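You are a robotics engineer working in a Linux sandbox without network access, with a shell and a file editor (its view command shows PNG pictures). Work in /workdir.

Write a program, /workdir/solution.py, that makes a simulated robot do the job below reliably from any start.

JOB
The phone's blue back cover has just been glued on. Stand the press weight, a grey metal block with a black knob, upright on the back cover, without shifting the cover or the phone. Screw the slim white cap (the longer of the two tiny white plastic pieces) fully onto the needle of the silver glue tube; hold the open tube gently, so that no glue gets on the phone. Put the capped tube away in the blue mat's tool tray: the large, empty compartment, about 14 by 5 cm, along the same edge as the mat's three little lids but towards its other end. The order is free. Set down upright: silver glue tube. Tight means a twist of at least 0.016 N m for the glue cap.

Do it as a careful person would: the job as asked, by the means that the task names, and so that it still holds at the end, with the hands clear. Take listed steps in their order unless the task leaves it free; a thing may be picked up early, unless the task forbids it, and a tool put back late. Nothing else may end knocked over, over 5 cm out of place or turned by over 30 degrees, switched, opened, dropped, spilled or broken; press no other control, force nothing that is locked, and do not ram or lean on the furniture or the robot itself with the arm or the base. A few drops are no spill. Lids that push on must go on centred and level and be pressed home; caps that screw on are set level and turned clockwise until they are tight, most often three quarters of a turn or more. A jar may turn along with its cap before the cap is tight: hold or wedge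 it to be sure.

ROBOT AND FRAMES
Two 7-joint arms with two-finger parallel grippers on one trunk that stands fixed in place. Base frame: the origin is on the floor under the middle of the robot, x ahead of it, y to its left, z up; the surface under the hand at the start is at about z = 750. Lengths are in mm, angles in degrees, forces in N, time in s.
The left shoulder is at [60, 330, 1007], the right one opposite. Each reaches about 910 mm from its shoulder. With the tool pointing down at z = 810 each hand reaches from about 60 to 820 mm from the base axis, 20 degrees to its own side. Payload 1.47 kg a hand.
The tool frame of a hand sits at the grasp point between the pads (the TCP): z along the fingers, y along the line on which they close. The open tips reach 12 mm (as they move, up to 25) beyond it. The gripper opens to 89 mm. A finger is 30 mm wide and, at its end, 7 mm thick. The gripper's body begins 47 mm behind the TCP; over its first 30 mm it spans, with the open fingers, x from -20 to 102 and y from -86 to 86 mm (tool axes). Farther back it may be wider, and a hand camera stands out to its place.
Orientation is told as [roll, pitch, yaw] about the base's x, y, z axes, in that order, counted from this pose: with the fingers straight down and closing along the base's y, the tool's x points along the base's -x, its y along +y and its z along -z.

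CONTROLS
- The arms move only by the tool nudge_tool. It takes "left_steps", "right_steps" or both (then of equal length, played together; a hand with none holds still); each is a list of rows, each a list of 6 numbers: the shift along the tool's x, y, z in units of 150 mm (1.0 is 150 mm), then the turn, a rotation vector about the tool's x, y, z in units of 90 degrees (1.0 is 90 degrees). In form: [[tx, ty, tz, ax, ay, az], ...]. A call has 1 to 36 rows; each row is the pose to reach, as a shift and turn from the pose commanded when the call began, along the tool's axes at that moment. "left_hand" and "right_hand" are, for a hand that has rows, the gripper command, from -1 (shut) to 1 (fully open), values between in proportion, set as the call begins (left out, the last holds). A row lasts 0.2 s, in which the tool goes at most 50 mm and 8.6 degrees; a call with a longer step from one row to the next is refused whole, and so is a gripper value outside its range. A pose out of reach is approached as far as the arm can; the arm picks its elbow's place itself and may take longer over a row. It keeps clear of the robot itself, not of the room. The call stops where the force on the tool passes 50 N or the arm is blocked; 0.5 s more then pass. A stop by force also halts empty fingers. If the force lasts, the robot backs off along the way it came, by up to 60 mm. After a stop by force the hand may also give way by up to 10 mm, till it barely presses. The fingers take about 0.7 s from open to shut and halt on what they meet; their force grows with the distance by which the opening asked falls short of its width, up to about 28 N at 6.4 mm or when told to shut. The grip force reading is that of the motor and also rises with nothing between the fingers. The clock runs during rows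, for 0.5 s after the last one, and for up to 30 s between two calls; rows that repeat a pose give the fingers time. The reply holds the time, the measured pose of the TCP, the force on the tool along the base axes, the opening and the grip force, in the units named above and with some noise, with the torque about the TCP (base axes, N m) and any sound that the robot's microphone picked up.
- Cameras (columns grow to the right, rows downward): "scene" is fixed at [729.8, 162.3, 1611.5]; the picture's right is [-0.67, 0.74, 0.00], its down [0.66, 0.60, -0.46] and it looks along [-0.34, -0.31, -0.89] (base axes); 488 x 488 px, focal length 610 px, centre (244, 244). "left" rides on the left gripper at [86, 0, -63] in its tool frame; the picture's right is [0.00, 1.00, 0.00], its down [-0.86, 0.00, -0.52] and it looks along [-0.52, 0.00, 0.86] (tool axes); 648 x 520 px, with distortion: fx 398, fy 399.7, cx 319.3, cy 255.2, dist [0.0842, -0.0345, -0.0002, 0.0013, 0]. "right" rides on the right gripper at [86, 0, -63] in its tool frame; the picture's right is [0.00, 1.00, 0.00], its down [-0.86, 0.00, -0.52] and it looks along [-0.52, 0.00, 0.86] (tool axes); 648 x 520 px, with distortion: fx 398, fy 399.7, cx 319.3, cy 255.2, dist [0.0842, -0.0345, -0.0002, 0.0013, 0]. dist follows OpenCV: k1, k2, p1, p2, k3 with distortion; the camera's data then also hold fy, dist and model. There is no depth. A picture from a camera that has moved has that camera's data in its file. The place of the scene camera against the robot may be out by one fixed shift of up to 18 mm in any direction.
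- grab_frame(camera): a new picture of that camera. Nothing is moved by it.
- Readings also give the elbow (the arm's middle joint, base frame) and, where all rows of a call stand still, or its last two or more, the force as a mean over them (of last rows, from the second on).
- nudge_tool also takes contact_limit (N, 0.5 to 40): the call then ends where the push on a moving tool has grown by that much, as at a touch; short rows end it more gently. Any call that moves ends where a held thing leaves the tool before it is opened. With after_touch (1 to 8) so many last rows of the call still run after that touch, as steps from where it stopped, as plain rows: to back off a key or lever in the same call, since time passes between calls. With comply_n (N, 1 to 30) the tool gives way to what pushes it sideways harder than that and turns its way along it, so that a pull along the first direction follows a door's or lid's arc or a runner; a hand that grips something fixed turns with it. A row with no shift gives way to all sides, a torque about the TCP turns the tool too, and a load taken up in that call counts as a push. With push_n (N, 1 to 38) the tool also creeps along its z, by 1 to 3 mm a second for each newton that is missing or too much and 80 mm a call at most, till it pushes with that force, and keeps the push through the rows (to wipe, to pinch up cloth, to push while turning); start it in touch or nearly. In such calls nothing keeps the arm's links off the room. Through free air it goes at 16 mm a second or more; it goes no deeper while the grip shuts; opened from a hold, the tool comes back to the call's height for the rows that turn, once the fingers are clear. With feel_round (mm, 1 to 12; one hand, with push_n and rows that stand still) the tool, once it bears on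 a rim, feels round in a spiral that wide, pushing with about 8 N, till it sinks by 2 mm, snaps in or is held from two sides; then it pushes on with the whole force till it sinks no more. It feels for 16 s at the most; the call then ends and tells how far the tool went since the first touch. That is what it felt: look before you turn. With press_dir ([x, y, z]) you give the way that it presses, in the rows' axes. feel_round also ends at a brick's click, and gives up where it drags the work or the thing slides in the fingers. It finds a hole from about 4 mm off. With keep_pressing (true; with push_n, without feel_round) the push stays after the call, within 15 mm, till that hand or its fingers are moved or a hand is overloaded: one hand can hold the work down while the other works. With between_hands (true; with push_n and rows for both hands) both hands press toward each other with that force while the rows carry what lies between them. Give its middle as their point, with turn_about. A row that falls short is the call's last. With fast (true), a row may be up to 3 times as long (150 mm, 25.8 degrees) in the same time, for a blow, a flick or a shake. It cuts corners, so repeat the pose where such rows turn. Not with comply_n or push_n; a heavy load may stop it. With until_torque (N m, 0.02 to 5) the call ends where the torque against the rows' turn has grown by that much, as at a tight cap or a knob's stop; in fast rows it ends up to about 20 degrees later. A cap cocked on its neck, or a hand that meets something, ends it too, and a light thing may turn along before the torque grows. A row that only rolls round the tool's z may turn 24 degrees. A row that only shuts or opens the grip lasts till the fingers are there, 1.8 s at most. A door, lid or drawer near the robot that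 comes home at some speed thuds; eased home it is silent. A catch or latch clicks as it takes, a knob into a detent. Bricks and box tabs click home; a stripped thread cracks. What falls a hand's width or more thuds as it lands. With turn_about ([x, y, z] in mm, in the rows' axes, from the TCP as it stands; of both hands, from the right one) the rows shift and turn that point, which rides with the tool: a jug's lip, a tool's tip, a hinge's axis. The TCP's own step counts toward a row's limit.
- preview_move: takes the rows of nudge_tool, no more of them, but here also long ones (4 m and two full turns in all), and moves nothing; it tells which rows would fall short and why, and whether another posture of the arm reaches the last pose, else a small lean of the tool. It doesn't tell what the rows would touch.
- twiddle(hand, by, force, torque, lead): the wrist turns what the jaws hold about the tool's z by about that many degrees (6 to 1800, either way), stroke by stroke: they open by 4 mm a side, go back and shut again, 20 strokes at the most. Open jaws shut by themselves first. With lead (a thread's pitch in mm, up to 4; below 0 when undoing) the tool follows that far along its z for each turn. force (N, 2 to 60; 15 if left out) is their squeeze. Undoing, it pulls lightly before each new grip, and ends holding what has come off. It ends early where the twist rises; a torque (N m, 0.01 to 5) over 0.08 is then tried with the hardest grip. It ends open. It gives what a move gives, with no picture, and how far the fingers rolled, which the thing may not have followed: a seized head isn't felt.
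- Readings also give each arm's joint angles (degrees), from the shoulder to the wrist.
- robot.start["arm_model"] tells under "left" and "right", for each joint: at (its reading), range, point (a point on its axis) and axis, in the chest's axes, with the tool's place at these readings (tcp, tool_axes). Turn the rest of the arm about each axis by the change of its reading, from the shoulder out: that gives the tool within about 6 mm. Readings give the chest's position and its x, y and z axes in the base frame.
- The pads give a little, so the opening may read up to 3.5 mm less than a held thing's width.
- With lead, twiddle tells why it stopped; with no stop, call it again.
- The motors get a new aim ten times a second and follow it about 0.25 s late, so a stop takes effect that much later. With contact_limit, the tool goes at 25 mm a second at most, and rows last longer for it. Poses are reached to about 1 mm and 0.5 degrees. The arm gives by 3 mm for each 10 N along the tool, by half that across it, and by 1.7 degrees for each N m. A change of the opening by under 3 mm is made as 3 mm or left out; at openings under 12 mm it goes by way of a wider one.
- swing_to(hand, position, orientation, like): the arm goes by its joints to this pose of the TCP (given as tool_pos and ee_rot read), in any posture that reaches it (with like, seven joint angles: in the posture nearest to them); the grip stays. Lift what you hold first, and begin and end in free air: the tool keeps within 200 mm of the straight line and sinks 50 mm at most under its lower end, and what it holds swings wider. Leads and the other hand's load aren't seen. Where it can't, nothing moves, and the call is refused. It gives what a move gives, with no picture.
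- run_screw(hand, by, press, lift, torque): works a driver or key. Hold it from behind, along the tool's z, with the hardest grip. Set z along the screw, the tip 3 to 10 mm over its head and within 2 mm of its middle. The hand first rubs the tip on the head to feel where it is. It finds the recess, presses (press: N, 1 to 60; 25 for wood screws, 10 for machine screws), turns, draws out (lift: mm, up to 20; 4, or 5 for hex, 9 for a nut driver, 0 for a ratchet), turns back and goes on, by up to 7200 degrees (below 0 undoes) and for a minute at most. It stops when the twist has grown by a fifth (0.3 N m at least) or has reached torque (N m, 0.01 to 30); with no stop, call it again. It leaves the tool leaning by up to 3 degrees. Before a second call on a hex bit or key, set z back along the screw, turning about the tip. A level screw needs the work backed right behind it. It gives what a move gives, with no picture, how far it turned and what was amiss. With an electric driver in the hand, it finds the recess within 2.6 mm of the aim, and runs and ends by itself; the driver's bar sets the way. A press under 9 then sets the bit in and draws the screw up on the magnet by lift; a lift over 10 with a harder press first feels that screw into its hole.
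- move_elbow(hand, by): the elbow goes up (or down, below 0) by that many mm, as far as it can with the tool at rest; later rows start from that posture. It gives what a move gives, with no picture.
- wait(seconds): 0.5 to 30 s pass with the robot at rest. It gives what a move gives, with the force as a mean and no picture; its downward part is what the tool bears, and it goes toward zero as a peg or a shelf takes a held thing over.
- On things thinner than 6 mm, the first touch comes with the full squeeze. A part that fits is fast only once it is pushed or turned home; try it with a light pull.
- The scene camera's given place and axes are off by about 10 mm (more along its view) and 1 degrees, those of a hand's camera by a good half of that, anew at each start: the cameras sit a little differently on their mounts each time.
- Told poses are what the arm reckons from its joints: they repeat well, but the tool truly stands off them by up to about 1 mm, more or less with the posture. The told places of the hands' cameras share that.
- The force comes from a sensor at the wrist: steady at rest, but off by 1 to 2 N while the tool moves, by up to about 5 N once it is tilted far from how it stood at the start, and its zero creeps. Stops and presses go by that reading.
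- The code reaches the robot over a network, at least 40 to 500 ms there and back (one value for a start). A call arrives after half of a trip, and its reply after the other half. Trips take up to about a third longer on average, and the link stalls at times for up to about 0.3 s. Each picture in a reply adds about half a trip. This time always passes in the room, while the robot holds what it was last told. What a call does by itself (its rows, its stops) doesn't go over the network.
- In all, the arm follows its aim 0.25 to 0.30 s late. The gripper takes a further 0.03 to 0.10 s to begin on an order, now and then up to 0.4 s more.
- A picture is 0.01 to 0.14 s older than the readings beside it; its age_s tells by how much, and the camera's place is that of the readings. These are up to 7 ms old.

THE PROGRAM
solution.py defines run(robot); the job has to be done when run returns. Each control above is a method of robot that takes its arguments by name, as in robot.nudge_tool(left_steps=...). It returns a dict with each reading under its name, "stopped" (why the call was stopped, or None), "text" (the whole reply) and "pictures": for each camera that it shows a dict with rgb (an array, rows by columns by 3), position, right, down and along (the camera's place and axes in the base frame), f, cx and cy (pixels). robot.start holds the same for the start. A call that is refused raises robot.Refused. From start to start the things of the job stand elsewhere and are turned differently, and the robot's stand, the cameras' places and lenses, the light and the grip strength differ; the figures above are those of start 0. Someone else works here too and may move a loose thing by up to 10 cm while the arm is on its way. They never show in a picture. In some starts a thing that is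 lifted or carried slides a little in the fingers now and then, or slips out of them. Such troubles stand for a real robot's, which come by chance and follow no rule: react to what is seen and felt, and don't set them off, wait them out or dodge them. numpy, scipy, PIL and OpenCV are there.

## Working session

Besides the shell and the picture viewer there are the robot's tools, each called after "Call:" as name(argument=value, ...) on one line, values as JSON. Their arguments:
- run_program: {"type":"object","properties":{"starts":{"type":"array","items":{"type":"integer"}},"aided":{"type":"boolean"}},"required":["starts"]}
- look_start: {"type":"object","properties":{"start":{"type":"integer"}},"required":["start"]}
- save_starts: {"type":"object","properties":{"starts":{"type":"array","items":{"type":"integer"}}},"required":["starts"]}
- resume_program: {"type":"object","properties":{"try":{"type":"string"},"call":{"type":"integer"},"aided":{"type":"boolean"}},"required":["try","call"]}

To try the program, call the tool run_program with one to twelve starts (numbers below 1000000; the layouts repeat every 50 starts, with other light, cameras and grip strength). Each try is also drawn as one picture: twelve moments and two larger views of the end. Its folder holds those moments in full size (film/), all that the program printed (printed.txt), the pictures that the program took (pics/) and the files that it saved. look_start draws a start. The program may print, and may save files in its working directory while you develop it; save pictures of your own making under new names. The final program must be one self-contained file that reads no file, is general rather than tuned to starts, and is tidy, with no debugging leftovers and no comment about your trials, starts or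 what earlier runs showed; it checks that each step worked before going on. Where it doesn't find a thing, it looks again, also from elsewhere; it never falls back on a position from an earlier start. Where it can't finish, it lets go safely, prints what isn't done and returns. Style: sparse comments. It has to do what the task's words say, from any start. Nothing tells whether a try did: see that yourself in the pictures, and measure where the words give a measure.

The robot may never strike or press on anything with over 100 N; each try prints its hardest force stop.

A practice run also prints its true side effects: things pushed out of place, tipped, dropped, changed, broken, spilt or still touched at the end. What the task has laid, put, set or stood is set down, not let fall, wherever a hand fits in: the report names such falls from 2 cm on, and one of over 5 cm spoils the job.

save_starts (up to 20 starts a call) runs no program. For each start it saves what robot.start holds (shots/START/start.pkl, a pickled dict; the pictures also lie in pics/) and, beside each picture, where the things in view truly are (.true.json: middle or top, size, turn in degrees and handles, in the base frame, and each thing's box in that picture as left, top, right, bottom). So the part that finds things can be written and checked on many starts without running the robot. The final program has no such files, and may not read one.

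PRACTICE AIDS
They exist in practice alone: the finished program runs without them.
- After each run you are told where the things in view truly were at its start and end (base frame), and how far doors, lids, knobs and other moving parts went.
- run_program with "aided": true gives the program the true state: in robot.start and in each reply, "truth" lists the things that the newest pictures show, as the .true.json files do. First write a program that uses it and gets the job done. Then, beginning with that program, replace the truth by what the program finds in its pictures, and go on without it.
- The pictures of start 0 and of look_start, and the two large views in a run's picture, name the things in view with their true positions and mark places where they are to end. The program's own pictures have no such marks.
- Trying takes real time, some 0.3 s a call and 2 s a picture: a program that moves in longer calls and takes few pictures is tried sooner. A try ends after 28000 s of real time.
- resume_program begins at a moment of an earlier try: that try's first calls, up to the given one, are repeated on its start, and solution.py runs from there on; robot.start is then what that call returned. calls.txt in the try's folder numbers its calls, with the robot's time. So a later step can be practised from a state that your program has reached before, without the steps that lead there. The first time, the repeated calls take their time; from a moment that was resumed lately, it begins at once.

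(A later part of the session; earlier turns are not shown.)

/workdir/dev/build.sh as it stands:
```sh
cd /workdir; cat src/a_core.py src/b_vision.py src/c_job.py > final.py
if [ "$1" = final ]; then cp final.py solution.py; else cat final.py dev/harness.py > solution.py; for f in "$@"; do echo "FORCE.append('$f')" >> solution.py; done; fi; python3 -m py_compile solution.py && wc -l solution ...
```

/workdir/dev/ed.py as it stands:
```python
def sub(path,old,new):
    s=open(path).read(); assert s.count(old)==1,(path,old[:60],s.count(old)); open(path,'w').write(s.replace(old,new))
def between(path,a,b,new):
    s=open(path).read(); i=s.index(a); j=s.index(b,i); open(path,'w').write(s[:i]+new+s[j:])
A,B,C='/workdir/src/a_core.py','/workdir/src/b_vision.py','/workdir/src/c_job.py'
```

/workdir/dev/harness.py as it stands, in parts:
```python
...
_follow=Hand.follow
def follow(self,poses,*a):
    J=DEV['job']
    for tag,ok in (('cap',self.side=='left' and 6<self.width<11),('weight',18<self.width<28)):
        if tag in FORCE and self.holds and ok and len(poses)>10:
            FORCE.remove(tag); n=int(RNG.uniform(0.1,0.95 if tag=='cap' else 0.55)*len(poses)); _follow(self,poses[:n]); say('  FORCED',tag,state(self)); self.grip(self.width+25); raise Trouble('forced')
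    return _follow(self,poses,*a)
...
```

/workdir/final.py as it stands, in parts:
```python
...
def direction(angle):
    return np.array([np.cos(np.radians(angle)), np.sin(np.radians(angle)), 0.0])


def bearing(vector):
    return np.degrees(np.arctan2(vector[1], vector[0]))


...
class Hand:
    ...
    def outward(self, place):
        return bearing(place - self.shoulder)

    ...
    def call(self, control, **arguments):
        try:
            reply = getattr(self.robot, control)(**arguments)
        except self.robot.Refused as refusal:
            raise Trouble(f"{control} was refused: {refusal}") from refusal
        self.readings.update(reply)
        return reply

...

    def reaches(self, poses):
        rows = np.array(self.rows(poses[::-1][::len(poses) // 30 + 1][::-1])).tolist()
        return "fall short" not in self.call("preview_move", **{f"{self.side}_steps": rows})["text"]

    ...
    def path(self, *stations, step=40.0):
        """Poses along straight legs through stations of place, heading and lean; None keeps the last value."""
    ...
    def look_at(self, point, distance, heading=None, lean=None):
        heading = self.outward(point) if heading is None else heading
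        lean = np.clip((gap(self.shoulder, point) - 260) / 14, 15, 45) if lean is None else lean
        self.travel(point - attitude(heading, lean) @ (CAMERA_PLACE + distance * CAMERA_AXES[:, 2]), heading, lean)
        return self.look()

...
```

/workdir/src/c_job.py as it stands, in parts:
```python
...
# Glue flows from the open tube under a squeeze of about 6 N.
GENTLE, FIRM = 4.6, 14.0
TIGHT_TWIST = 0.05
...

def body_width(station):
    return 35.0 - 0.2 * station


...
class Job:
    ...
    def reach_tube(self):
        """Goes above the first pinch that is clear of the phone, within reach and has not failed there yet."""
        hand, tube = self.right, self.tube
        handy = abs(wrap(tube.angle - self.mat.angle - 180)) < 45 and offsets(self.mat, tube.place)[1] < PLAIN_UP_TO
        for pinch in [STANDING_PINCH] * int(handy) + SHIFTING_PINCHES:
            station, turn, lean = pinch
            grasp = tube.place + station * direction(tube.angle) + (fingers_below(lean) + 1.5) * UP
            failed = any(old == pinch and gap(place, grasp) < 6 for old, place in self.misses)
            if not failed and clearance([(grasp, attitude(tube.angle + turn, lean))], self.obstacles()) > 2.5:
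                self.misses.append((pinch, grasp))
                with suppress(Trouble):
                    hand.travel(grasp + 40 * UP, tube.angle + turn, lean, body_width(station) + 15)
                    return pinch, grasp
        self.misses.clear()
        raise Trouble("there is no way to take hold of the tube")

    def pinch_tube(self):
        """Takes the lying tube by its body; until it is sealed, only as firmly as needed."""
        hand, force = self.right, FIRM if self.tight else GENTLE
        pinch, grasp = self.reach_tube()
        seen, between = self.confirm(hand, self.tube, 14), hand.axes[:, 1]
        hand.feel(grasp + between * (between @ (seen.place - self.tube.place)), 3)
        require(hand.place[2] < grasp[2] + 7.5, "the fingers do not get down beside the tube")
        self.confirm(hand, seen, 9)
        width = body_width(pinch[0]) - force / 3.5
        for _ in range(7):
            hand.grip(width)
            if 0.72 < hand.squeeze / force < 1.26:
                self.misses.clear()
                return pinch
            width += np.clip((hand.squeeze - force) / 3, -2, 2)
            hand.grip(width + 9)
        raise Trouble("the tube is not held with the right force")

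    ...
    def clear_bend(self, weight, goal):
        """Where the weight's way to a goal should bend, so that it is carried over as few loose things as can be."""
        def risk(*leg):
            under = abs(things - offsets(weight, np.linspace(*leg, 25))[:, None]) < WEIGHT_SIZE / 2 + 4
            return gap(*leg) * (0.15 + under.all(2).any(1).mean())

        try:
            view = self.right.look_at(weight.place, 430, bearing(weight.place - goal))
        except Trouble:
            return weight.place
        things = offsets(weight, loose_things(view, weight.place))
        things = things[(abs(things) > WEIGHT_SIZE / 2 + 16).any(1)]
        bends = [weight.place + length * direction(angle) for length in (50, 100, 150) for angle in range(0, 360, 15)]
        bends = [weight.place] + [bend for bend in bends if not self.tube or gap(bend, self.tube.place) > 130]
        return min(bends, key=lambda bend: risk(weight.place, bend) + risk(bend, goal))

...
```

```bash
cd /workdir && python3 - <<'E'
import sys; sys.path.insert(0,'dev')
from ed import *
sub(C,'GENTLE, FIRM = 4.6, 14.0','GENTLE, FIRM = 5.2, 10.0')
sub(C,'''def body_width(station):
    return 35.0 - 0.2 * station
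''','''def body_width(station, turn, lean):
    """The width of the tapered tube where the pads meet it in this pinch."""
    return 34.8 - 0.2 * (station + 0.3 * lean * np.cos(np.radians(turn)))
''')
sub(C,'body_width(station) + 15','body_width(*pinch) + 15')
sub(C,'width = body_width(pinch[0]) - force / 3.5','width = body_width(*pinch) - force / 2.8')
sub(C,'0.72 < hand.squeeze / force < 1.26','0.63 < hand.squeeze / force < 1.25')
sub(C,'''            width += np.clip((hand.squeeze - force) / 3, -2, 2)
''','''            # An opening only just under the tube's width is driven home and dents it, so the grip eases in small steps.
            width += min((hand.squeeze - force) / 2.4, 0.6)
''')
sub(C,'self.right.look_at(weight.place, 430, bearing(weight.place - goal))','self.right.look_at(0.7 * weight.place + 0.3 * goal, 430)')
between(A,'    def reaches(','    def follow(','''    def reaches(self, poses, spare=20.0):
        further = [(place + spare * direction(self.outward(place)), axes) for place, axes in poses]
        rows = np.array(self.rows(further[::-1][::len(poses) // 30 + 1][::-1])).tolist()
        return "fall short" not in self.call("preview_move", **{f"{self.side}_steps": rows})["text"]

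''')
E
awk '{ if (length($0)>120) print FILENAME": "FNR": "length($0) }' src/*.py; bash dev/build.sh short; sed -n '/def pinch_tube/,/def way_round/p' src/c_job.py
```

```text
1022 solution.py
    def pinch_tube(self):
        """Takes the lying tube by its body; until it is sealed, only as firmly as needed."""
        hand, force = self.right, FIRM if self.tight else GENTLE
        pinch, grasp = self.reach_tube()
        seen, between = self.confirm(hand, self.tube, 14), hand.axes[:, 1]
        hand.feel(grasp + between * (between @ (seen.place - self.tube.place)), 3)
        require(hand.place[2] < grasp[2] + 7.5, "the fingers do not get down beside the tube")
        self.confirm(hand, seen, 9)
        width = body_width(*pinch) - force / 2.8
        for _ in range(7):
            hand.grip(width)
            if 0.63 < hand.squeeze / force < 1.25:
                self.misses.clear()
                return pinch
            # An opening only just under the tube's width is driven home and dents it, so the grip eases in small steps.
            width += min((hand.squeeze - force) / 2.4, 0.6)
            hand.grip(width + 9)
        raise Trouble("the tube is not held with the right force")

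    def way_round_phone(self, place, heading):
```

Call:
run_program(starts=[135,183,153,189], aided=true)

```text
start 135: the program ran to its end; ended at 254 s after 174 calls; force stops 0; side effects: brush was pushed out of place; picture: runs/072_start135/film.png
truly, at the start (base frame, mm): press weight middle [885.0, -232.0, 776.0], turned -171.0 degrees; phone back cover middle [534.0, 75.0, 762.0], turned -90.0 degrees; glue tube middle [551.0, -62.0, 766.0], turned 171.0 degrees; mat tool tray top [672.0, -87.0, 753.0], turned -90.0 degrees; screwdriver swivel cap middle [505.0, -236.0, 759.0], turned to 0.0 degrees (shut 0.0, open 360.0); precision screwdriver middle [570.0, -247.0, 757.0], turned 81.0 degrees; sensor ribbon middle [512.0, 32.0, 762.0]; glue cap middle [533.0, 189.0, 757.0], turned -175.0 degrees; opened phone middle [534.0, 75.0, 757.0], turned -83.0 degrees; silicone repair mat middle [560.0, 19.0, 754.0], turned -90.0 degrees; paste jar lid middle [473.0, 350.0, 769.0], turned -90.0 degrees; stained wipe middle [508.0, 321.0, 754.0], its own corners [[513.0, 289.0, 750.0], [507.0, 282.0, 751.0], [500.0, 289.0, 752.0], [500.0, 298.0, 753.0]], 31% lying open; solder paste jar middle [473.0, 350.0, 760.0], turned -90.0 degrees; metal opening pick middle [635.0, 155.0, 755.0], turned -90.0 degrees; dispensing tip middle [643.0, 201.0, 756.0], turned -144.0 degrees; holder thumb screw middle [596.0, 332.0, 772.0], turned to 0.0 degrees (shut 0.0, open 360.0)
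truly, at the end (base frame, mm): press weight middle [532.0, 76.0, 788.0], turned -85.0 degrees; phone back cover middle [534.0, 75.0, 762.0], turned -90.0 degrees; glue tube middle [518.0, -127.0, 806.0], turned -180.0 degrees; mat tool tray top [672.0, -87.0, 753.0], turned -90.0 degrees; paste jar lid middle [473.0, 350.0, 769.0], turned -90.0 degrees; solder paste jar middle [473.0, 350.0, 760.0], turned -90.0 degrees; stained wipe middle [508.0, 321.0, 754.0], its own corners [[513.0, 289.0, 750.0], [507.0, 282.0, 751.0], [500.0, 289.0, 752.0], [500.0, 298.0, 753.0]], 31% lying open; screwdriver swivel cap middle [505.0, -236.0, 759.0], turned to 0.0 degrees (shut 0.0, open 360.0); charger switch middle [556.0, -499.0, 769.0], slid to 0.0 (shut 0.0, open 10.0); battery charger middle [583.0, -447.0, 758.0], turned -90.0 degrees; precision screwdriver middle [570.0, -247.0, 757.0], turned 81.0 degrees; glue cap middle [533.0, 189.0, 757.0], turned -175.0 degrees; sprung holder jaw middle [642.0, 322.0, 762.0], slid to -0.0 (shut 0.0, open 24.0); circuit board holder middle [639.0, 325.0, 760.0], turned -102.0 degrees; glue stripper motor middle [701.0, 416.0, 774.0], turned 22.0 degrees; holder side jaw middle [693.0, 325.0, 762.0], slid to 0.0 (shut 0.0, open 16.0)
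truly, parts that move: screwdriver swivel cap turns from 0 (shut) to 360 (open) degrees: 0 at the start, 0 to 0 on the way, 0 at the end; holder thumb screw turns from 0 (shut) to 360 (open) degrees: 0 at the start, 0 to 0 on the way, 0 at the end; holder backstop slides from 0 (shut) to 20 (open) mm: 0 at the start, 0 to 0 on the way, 0 at the end; sprung holder jaw slides from 0 (shut) to 24 (open) mm: -0 at the start, -0 to -0 on the way, -0 at the end; charger switch slides from 0 (shut) to 10 (open) mm: 0 at the start, 0 to 0 on the way, 0 at the end; right mat lid turns from 0 (shut) to 150 (open) degrees: -0 at the start, -0 to -0 on the way, -0 at the end; middle mat lid turns from 0 (shut) to 150 (open) degrees: -0 at the start, -0 to -0 on the way, -0 at the end; left mat lid turns from 0 (shut) to 150 (open) degrees: -0 at the start, -0 to -0 on the way, -0 at the end
place_weight: the right hand lost what it held
place_weight: the knob is not between the fingers
place_weight: the knob is not between the fingers
place_weight: the knob is not between the fingers
Not done: the cap is not tight on the tube.
Not done: the tube is not standing in the tray.

start 183: the program ran to its end; ended at 153 s after 78 calls; force stops 0; side effects: none; picture: runs/072_start183/film.png
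truly, at the start (base frame, mm): press weight middle [898.0, -320.0, 776.0], turned 0.0 degrees; phone back cover middle [534.0, -25.0, 762.0], turned -90.0 degrees; glue tube middle [551.0, -162.0, 766.0], turned 171.0 degrees; mat tool tray top [672.0, -187.0, 753.0], turned -90.0 degrees; glue cap middle [533.0, 89.0, 757.0], turned -175.0 degrees; opened phone middle [534.0, -25.0, 757.0], turned -83.0 degrees; sensor ribbon middle [512.0, -68.0, 762.0]; silicone repair mat middle [560.0, -81.0, 754.0], turned -90.0 degrees; metal opening pick middle [635.0, 55.0, 755.0], turned -90.0 degrees; stained wipe middle [508.0, 221.0, 754.0], its own corners [[513.0, 189.0, 750.0], [507.0, 182.0, 751.0], [500.0, 189.0, 752.0], [500.0, 198.0, 753.0]], 31% lying open; paste jar lid middle [473.0, 250.0, 769.0], turned -90.0 degrees; dispensing tip middle [643.0, 101.0, 756.0], turned -144.0 degrees; solder paste jar middle [473.0, 250.0, 760.0], turned -90.0 degrees; holder thumb screw middle [596.0, 232.0, 772.0], turned to 0.0 degrees (shut 0.0, open 360.0); holder backstop middle [596.0, 232.0, 760.0], slid to 0.0 (shut 0.0, open 20.0); middle mat lid middle [685.0, 66.0, 759.0], turned to -0.0 degrees (shut 0.0, open 150.0)
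truly, at the end (base frame, mm): press weight middle [536.0, -24.0, 788.0], turned 95.0 degrees; phone back cover middle [534.0, -25.0, 762.0], turned -90.0 degrees; glue tube middle [519.0, -232.0, 806.0], turned -174.0 degrees; mat tool tray top [672.0, -187.0, 753.0], turned -90.0 degrees; screwdriver swivel cap middle [505.0, -336.0, 759.0], turned to 0.0 degrees (shut 0.0, open 360.0); paste jar lid middle [473.0, 250.0, 769.0], turned -90.0 degrees; solder paste jar middle [473.0, 250.0, 760.0], turned -90.0 degrees; purple wire middle [406.0, 371.0, 713.0]; precision screwdriver middle [570.0, -347.0, 757.0], turned 81.0 degrees; stained wipe middle [508.0, 221.0, 754.0], its own corners [[513.0, 189.0, 750.0], [507.0, 182.0, 751.0], [500.0, 189.0, 752.0], [500.0, 198.0, 753.0]], 31% lying open; orange wire middle [398.0, 501.0, 695.0]; battery charger middle [583.0, -547.0, 758.0], turned -90.0 degrees; charger switch middle [556.0, -599.0, 769.0], slid to 0.0 (shut 0.0, open 10.0); heating plate middle [570.0, 600.0, 775.0], turned -90.0 degrees; circuit board holder middle [639.0, 225.0, 760.0], turned -102.0 degrees; glue stripper motor middle [701.0, 316.0, 774.0], turned 22.0 degrees
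truly, parts that move: holder thumb screw turns from 0 (shut) to 360 (open) degrees: 0 at the start, 0 to 0 on the way, 0 at the end; holder backstop slides from 0 (shut) to 20 (open) mm: 0 at the start, 0 to 0 on the way, 0 at the end; middle mat lid turns from 0 (shut) to 150 (open) degrees: -0 at the start, -0 to -0 on the way, -0 at the end; screwdriver swivel cap turns from 0 (shut) to 360 (open) degrees: 0 at the start, 0 to 0 on the way, 0 at the end; stripper switch slides from 0 (shut) to 8 (open) mm: 0 at the start, 0 to 0 on the way, 0 at the end; sprung holder jaw slides from 0 (shut) to 24 (open) mm: -0 at the start, -0 to -0 on the way, -0 at the end; charger switch slides from 0 (shut) to 10 (open) mm: 0 at the start, 0 to 0 on the way, 0 at the end; right mat lid turns from 0 (shut) to 150 (open) degrees: -0 at the start, -0 to -0 on the way, -0 at the end
Not done: the cap is not tight on the tube.
Not done: the tube is not standing in the tray.

start 153: the program ran to its end; ended at 138 s after 73 calls; force stops 0; side effects: none; picture: runs/072_start153/film.png
truly, at the start (base frame, mm): press weight middle [820.0, -4.0, 776.0], turned -93.0 degrees; phone back cover middle [434.0, 75.0, 762.0], turned -90.0 degrees; glue tube middle [451.0, -62.0, 766.0], turned 171.0 degrees; mat tool tray top [572.0, -87.0, 753.0], turned -90.0 degrees; holder thumb screw middle [496.0, 332.0, 772.0], turned to 0.0 degrees (shut 0.0, open 360.0); screwdriver swivel cap middle [405.0, -236.0, 759.0], turned to 0.0 degrees (shut 0.0, open 360.0); holder backstop middle [496.0, 332.0, 760.0], slid to 0.0 (shut 0.0, open 20.0); precision screwdriver middle [470.0, -247.0, 757.0], turned 81.0 degrees; glue cap middle [433.0, 189.0, 757.0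], turned -175.0 degrees; sprung holder jaw middle [542.0, 322.0, 762.0], slid to -0.0 (shut 0.0, open 24.0); stained wipe middle [408.0, 321.0, 754.0], its own corners [[413.0, 289.0, 750.0], [407.0, 282.0, 751.0], [400.0, 289.0, 752.0], [400.0, 298.0, 753.0]], 31% lying open; paste jar lid middle [373.0, 350.0, 769.0], turned -90.0 degrees; dispensing tip middle [543.0, 201.0, 756.0], turned -144.0 degrees; circuit board holder middle [539.0, 325.0, 760.0], turned -102.0 degrees; solder paste jar middle [373.0, 350.0, 760.0], turned -90.0 degrees; left mat lid middle [585.0, 208.0, 759.0], turned to -0.0 degrees (shut 0.0, open 150.0)
truly, at the end (base frame, mm): press weight middle [435.0, 77.0, 788.0], turned -85.0 degrees; phone back cover middle [434.0, 75.0, 762.0], turned -90.0 degrees; glue tube middle [497.0, -129.0, 806.0], turned 180.0 degrees; mat tool tray top [572.0, -87.0, 753.0], turned -90.0 degrees; stained wipe middle [408.0, 321.0, 754.0], its own corners [[413.0, 289.0, 750.0], [407.0, 282.0, 751.0], [400.0, 289.0, 752.0], [400.0, 298.0, 753.0]], 31% lying open; battery charger middle [483.0, -447.0, 758.0], turned -90.0 degrees; charger switch middle [456.0, -499.0, 769.0], slid to 0.0 (shut 0.0, open 10.0); precision screwdriver middle [470.0, -247.0, 757.0], turned 81.0 degrees; circuit board holder middle [539.0, 325.0, 760.0], turned -102.0 degrees; glue stripper motor middle [601.0, 416.0, 774.0], turned 22.0 degrees; glue cap middle [433.0, 189.0, 757.0], turned -175.0 degrees; stripper rod middle [628.0, 349.0, 773.0], turned to 0.0 degrees (shut 0.0, open 360.0); spare battery middle [600.0, -445.0, 752.0], turned -87.0 degrees; dispensing tip middle [543.0, 201.0, 756.0], turned -144.0 degrees; left mat lid middle [585.0, 208.0, 759.0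], turned to -0.0 degrees (shut 0.0, open 150.0); spare battery middle [605.0, -525.0, 752.0], turned -94.0 degrees
truly, parts that move: holder thumb screw turns from 0 (shut) to 360 (open) degrees: 0 at the start, 0 to 0 on the way, 0 at the end; screwdriver swivel cap turns from 0 (shut) to 360 (open) degrees: 0 at the start, 0 to 0 on the way, 0 at the end; holder backstop slides from 0 (shut) to 20 (open) mm: 0 at the start, 0 to 0 on the way, 0 at the end; sprung holder jaw slides from 0 (shut) to 24 (open) mm: -0 at the start, -0 to -0 on the way, -0 at the end; left mat lid turns from 0 (shut) to 150 (open) degrees: -0 at the start, -0 to -0 on the way, -0 at the end; stripper switch slides from 0 (shut) to 8 (open) mm: 0 at the start, 0 to 0 on the way, 0 at the end; right mat lid turns from 0 (shut) to 150 (open) degrees: -0 at the start, -0 to -0 on the way, -0 at the end; middle mat lid turns from 0 (shut) to 150 (open) degrees: -0 at the start, -0 to -0 on the way, -0 at the end
Not done: the cap is not tight on the tube.
Not done: the tube is not standing in the tray.

start 189: the program ran to its end; ended at 184 s after 90 calls; force stops 0; side effects: none; picture: runs/072_start189/film.png
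truly, at the start (base frame, mm): press weight middle [819.0, 0.0, 776.0], turned -87.0 degrees; phone back cover middle [434.0, 75.0, 762.0], turned -90.0 degrees; glue tube middle [451.0, -62.0, 766.0], turned 171.0 degrees; mat tool tray top [572.0, -87.0, 753.0], turned -90.0 degrees; left mat lid middle [585.0, 208.0, 759.0], turned to -0.0 degrees (shut 0.0, open 150.0); dispensing tip middle [543.0, 201.0, 756.0], turned -144.0 degrees; middle mat lid middle [585.0, 166.0, 759.0], turned to -0.0 degrees (shut 0.0, open 150.0); metal opening pick middle [535.0, 155.0, 755.0], turned -90.0 degrees; sprung holder jaw middle [542.0, 322.0, 762.0], slid to -0.0 (shut 0.0, open 24.0); right mat lid middle [585.0, 124.0, 759.0], turned to -0.0 degrees (shut 0.0, open 150.0); holder side jaw middle [593.0, 325.0, 762.0], slid to 0.0 (shut 0.0, open 16.0); holder thumb screw middle [496.0, 332.0, 772.0], turned to 0.0 degrees (shut 0.0, open 360.0); circuit board holder middle [539.0, 325.0, 760.0], turned -102.0 degrees; stripper rod middle [628.0, 349.0, 773.0], turned to 0.0 degrees (shut 0.0, open 360.0); holder backstop middle [496.0, 332.0, 760.0], slid to 0.0 (shut 0.0, open 20.0); glue cap middle [433.0, 189.0, 757.0], turned -175.0 degrees
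truly, at the end (base frame, mm): press weight middle [435.0, 74.0, 788.0], turned -83.0 degrees; phone back cover middle [434.0, 75.0, 762.0], turned -90.0 degrees; glue tube middle [497.0, -129.0, 806.0], turned 180.0 degrees; mat tool tray top [572.0, -87.0, 753.0], turned -90.0 degrees; paste jar lid middle [373.0, 350.0, 769.0], turned -90.0 degrees; solder paste jar middle [373.0, 350.0, 760.0], turned -90.0 degrees; stained wipe middle [408.0, 321.0, 754.0], its own corners [[413.0, 289.0, 750.0], [407.0, 282.0, 751.0], [400.0, 289.0, 752.0], [400.0, 298.0, 753.0]], 31% lying open; battery charger middle [483.0, -447.0, 758.0], turned -90.0 degrees; charger switch middle [456.0, -499.0, 769.0], slid to 0.0 (shut 0.0, open 10.0); screwdriver swivel cap middle [405.0, -236.0, 759.0], turned to 0.0 degrees (shut 0.0, open 360.0); sprung holder jaw middle [542.0, 322.0, 762.0], slid to -0.0 (shut 0.0, open 24.0); precision screwdriver middle [470.0, -247.0, 757.0], turned 81.0 degrees; circuit board holder middle [539.0, 325.0, 760.0], turned -102.0 degrees; glue stripper motor middle [601.0, 416.0, 774.0], turned 22.0 degrees; glue cap middle [433.0, 189.0, 757.0], turned -175.0 degrees; stripper rod middle [628.0, 349.0, 773.0], turned to 0.0 degrees (shut 0.0, open 360.0)
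truly, parts that move: left mat lid turns from 0 (shut) to 150 (open) degrees: -0 at the start, -0 to -0 on the way, -0 at the end; middle mat lid turns from 0 (shut) to 150 (open) degrees: -0 at the start, -0 to -0 on the way, -0 at the end; sprung holder jaw slides from 0 (shut) to 24 (open) mm: -0 at the start, -0 to -0 on the way, -0 at the end; right mat lid turns from 0 (shut) to 150 (open) degrees: -0 at the start, -0 to -0 on the way, -0 at the end; holder side jaw slides from 0 (shut) to 16 (open) mm: 0 at the start, 0 to 0 on the way, 0 at the end; holder thumb screw turns from 0 (shut) to 360 (open) degrees: 0 at the start, 0 to 0 on the way, 0 at the end; stripper rod turns from 0 (shut) to 360 (open) degrees: 0 at the start, 0 to 0 on the way, 0 at the end; holder backstop slides from 0 (shut) to 20 (open) mm: 0 at the start, 0 to 0 on the way, 0 at the end
stand_tube: the lying open tube is not where it was looked for
Not done: the cap is not tight on the tube.
Not done: the tube is not standing in the tray.
```

```bash
cd /workdir && grep -h "BEND\|CARRY\|REFUSED\|!!" runs/072_*/log.txt | cut -c1-100; grep -h "grip 29\|grip 30" runs/072_*/log.txt | cut -c1-90; grep "fit v.* weight r1[126] \|grip 0\|TROUBLE" runs/072_start135/log.txt | cut -c1-140; python3 - <<'E'
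import glob,cv2,numpy as np
fs=[sorted(glob.glob(d+'/way*.png'),key=lambda s:int(s.split('way')[-1][:-4])) for d in sorted(glob.glob('/workdir/runs/072_*'))]
fs=fs[0][:3]+[f[0] for f in fs[1:]]
ims=[cv2.resize(cv2.imread(f),(486,390)) for f in fs]
cv2.imwrite('/workdir/pics/m.png',np.vstack([np.hstack(ims[:3]),np.hstack(ims[3:])]))
E
```

```text
89   BEND [-35.  35.   0.] 1
96   CARRY 64 bend miss 9 turn 87
120   BEND [-87.  50.   0.] 1
126   CARRY 61 bend miss 8 turn 87
152   BEND [-87.  50.   0.] 1
158   CARRY 62 bend miss 8 turn 87
183   BEND [-87.  50.   0.] 1
189   CARRY 62 bend miss 7 turn 87
216   BEND [-106.  106.    0.] 1
223   CARRY 61 bend miss 8 turn 86
98   BEND [-25. -43.   0.] 1
105   CARRY 42 bend miss 6 turn 9
104   BEND [-130.   75.    0.] 1
111    !! right hand would fall short: row 18, 19, 20 (row 18: the arm is stretched; short by 2.0 mm
111   CARRY 66 bend miss 6 turn 94
131   BEND [-13. -48.   0.] 1
145   CARRY 42 bend miss 10 turn 3
50   grip 29.7 r [554.4 -41.7 780.9] h81 l-12 w31.6 g5.3 F[-0.1  0.1  0.1] j6 57
54   grip 29.7 r [454.5 -41.8 781. ] h81 l-12 w31.7 g5.1 F[ 0.   0.  -0.1] j6 50
57   grip 29.7 r [ 553.8 -142.6  781.3] h81 l-12 w31.6 g4.5 F[ 0.1 -0.2  0.8] j6 49
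82   grip 29.7 r [384.8 -51.5 781.4] h70 l-12 w31.9 g4.5 F[-0.3 -0.5  0. ] j6 47
80      fit v8 weight r12 [ 883.8 -230.4  750. ] a8 sc 0.72 err [-1.2  1.6] | [885, -232, 776] y-171 t0
84      fit v9 weight r12 [ 883.8 -231.7  750. ] a9 sc 0.88 err [-1.2  0.3] | [885, -232, 776] y-171 t0
94      fit v11 weight r16 [ 883.8 -231.7  750. ] a9 sc 0.88 err [-1.2  0.3] | [885, -232, 776] y-171 t0
96      fit v12 weight r12 [ 884.2 -231.7  750. ] a9 sc 0.77 err [-0.8  0.3] | [885, -232, 776] y-171 t0
98   grip 0.0 r [ 873.6 -233.2  806.7] h7 l45 w22.4 g28.1 F[-0.6  1.3  0. ] j6 9
100   TROUBLE the right hand lost what it held
111      fit v14 weight r12 [ 859.  -199.7  750. ] a15 sc 0.69 err [ 3.  -0.7] | [856, -199, 783] y-170 t10
115      fit v15 weight r12 [ 859.2 -198.   750. ] a10 sc 0.82 err [3.2 1.1] | [856, -199, 783] y-170 t10
123      fit v17 weight r16 [ 858.2 -198.7  750. ] a9 sc 0.77 err [2.2 0.3] | [856, -199, 783] y-170 t10
126      fit v18 weight r12 [ 858.8 -198.2  750. ] a9 sc 0.69 err [2.8 0.8] | [856, -199, 783] y-170 t10
127   grip 0.0 r [ 849.2 -200.5  808.6] h9 l40 w48.1 g27.9 F[ 0.   0.6 -0.3] j6 13
127   TROUBLE the knob is not between the fingers
142      fit v20 weight r12 [ 860.8 -199.7  750. ] a16 sc 0.70 err [ 2.8 -0.7] | [858, -199, 783] y-170 t11
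146      fit v21 weight r12 [ 860.5 -197.4  750. ] a10 sc 0.82 err [2.5 1.6] | [858, -199, 783] y-170 t11
156      fit v23 weight r16 [ 860.2 -198.   750. ] a9 sc 0.77 err [2.2 1.1] | [858, -199, 783] y-170 t11
158      fit v24 weight r12 [ 860.2 -198.   750. ] a9 sc 0.68 err [2.2 1.1] | [858, -199, 783] y-170 t11
160   grip 0.0 r [ 850.6 -200.   807.8] h9 l40 w48.1 g28.1 F[ 0.2  0.3 -0.3] j6 13
160   TROUBLE the knob is not between the fingers
175      fit v26 weight r12 [ 860.5 -199.7  750. ] a16 sc 0.70 err [ 3.5 -0.7] | [857, -199, 783] y-170 t11
178      fit v27 weight r12 [ 860. -198.  750.] a10 sc 0.83 err [3.  1.1] | [857, -199, 783] y-170 t11
187      fit v29 weight r16 [ 859.8 -198.7  750. ] a9 sc 0.77 err [2.8 0.3] | [857, -199, 783] y-170 t11
189      fit v30 weight r12 [ 859.8 -198.7  750. ] a9 sc 0.69 err [2.8 0.3] | [857, -199, 783] y-170 t11
191   grip 0.0 r [ 850.4 -200.4  808.1] h9 l40 w48.1 g27.8 F[ 0.1  0.5 -0.2] j6 14
191   TROUBLE the knob is not between the fingers
206      fit v32 weight r12 [ 853.2 -199.2  750. ] a11 sc 0.71 err [-0.8  1.8] | [854, -201, 776] y-170 t0
210      fit v33 weight r12 [ 852.8 -199.7  750. ] a10 sc 0.85 err [-1.2  1.3] | [854, -201, 776] y-170 t0
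220      fit v35 weight r16 [ 853.2 -200.2  750. ] a9 sc 0.83 err [-0.8  0.8] | [854, -201, 776] y-170 t0
223      fit v36 weight r12 [ 853.2 -199.7  750. ] a10 sc 0.64 err [-0.8  1.3] | [854, -201, 776] y-170 t0
224   grip 0.0 r [ 843.9 -201.9  808.3] h9 l39 w21.9 g27.8 F[-0.3 -0.6  0. ] j6 15
```

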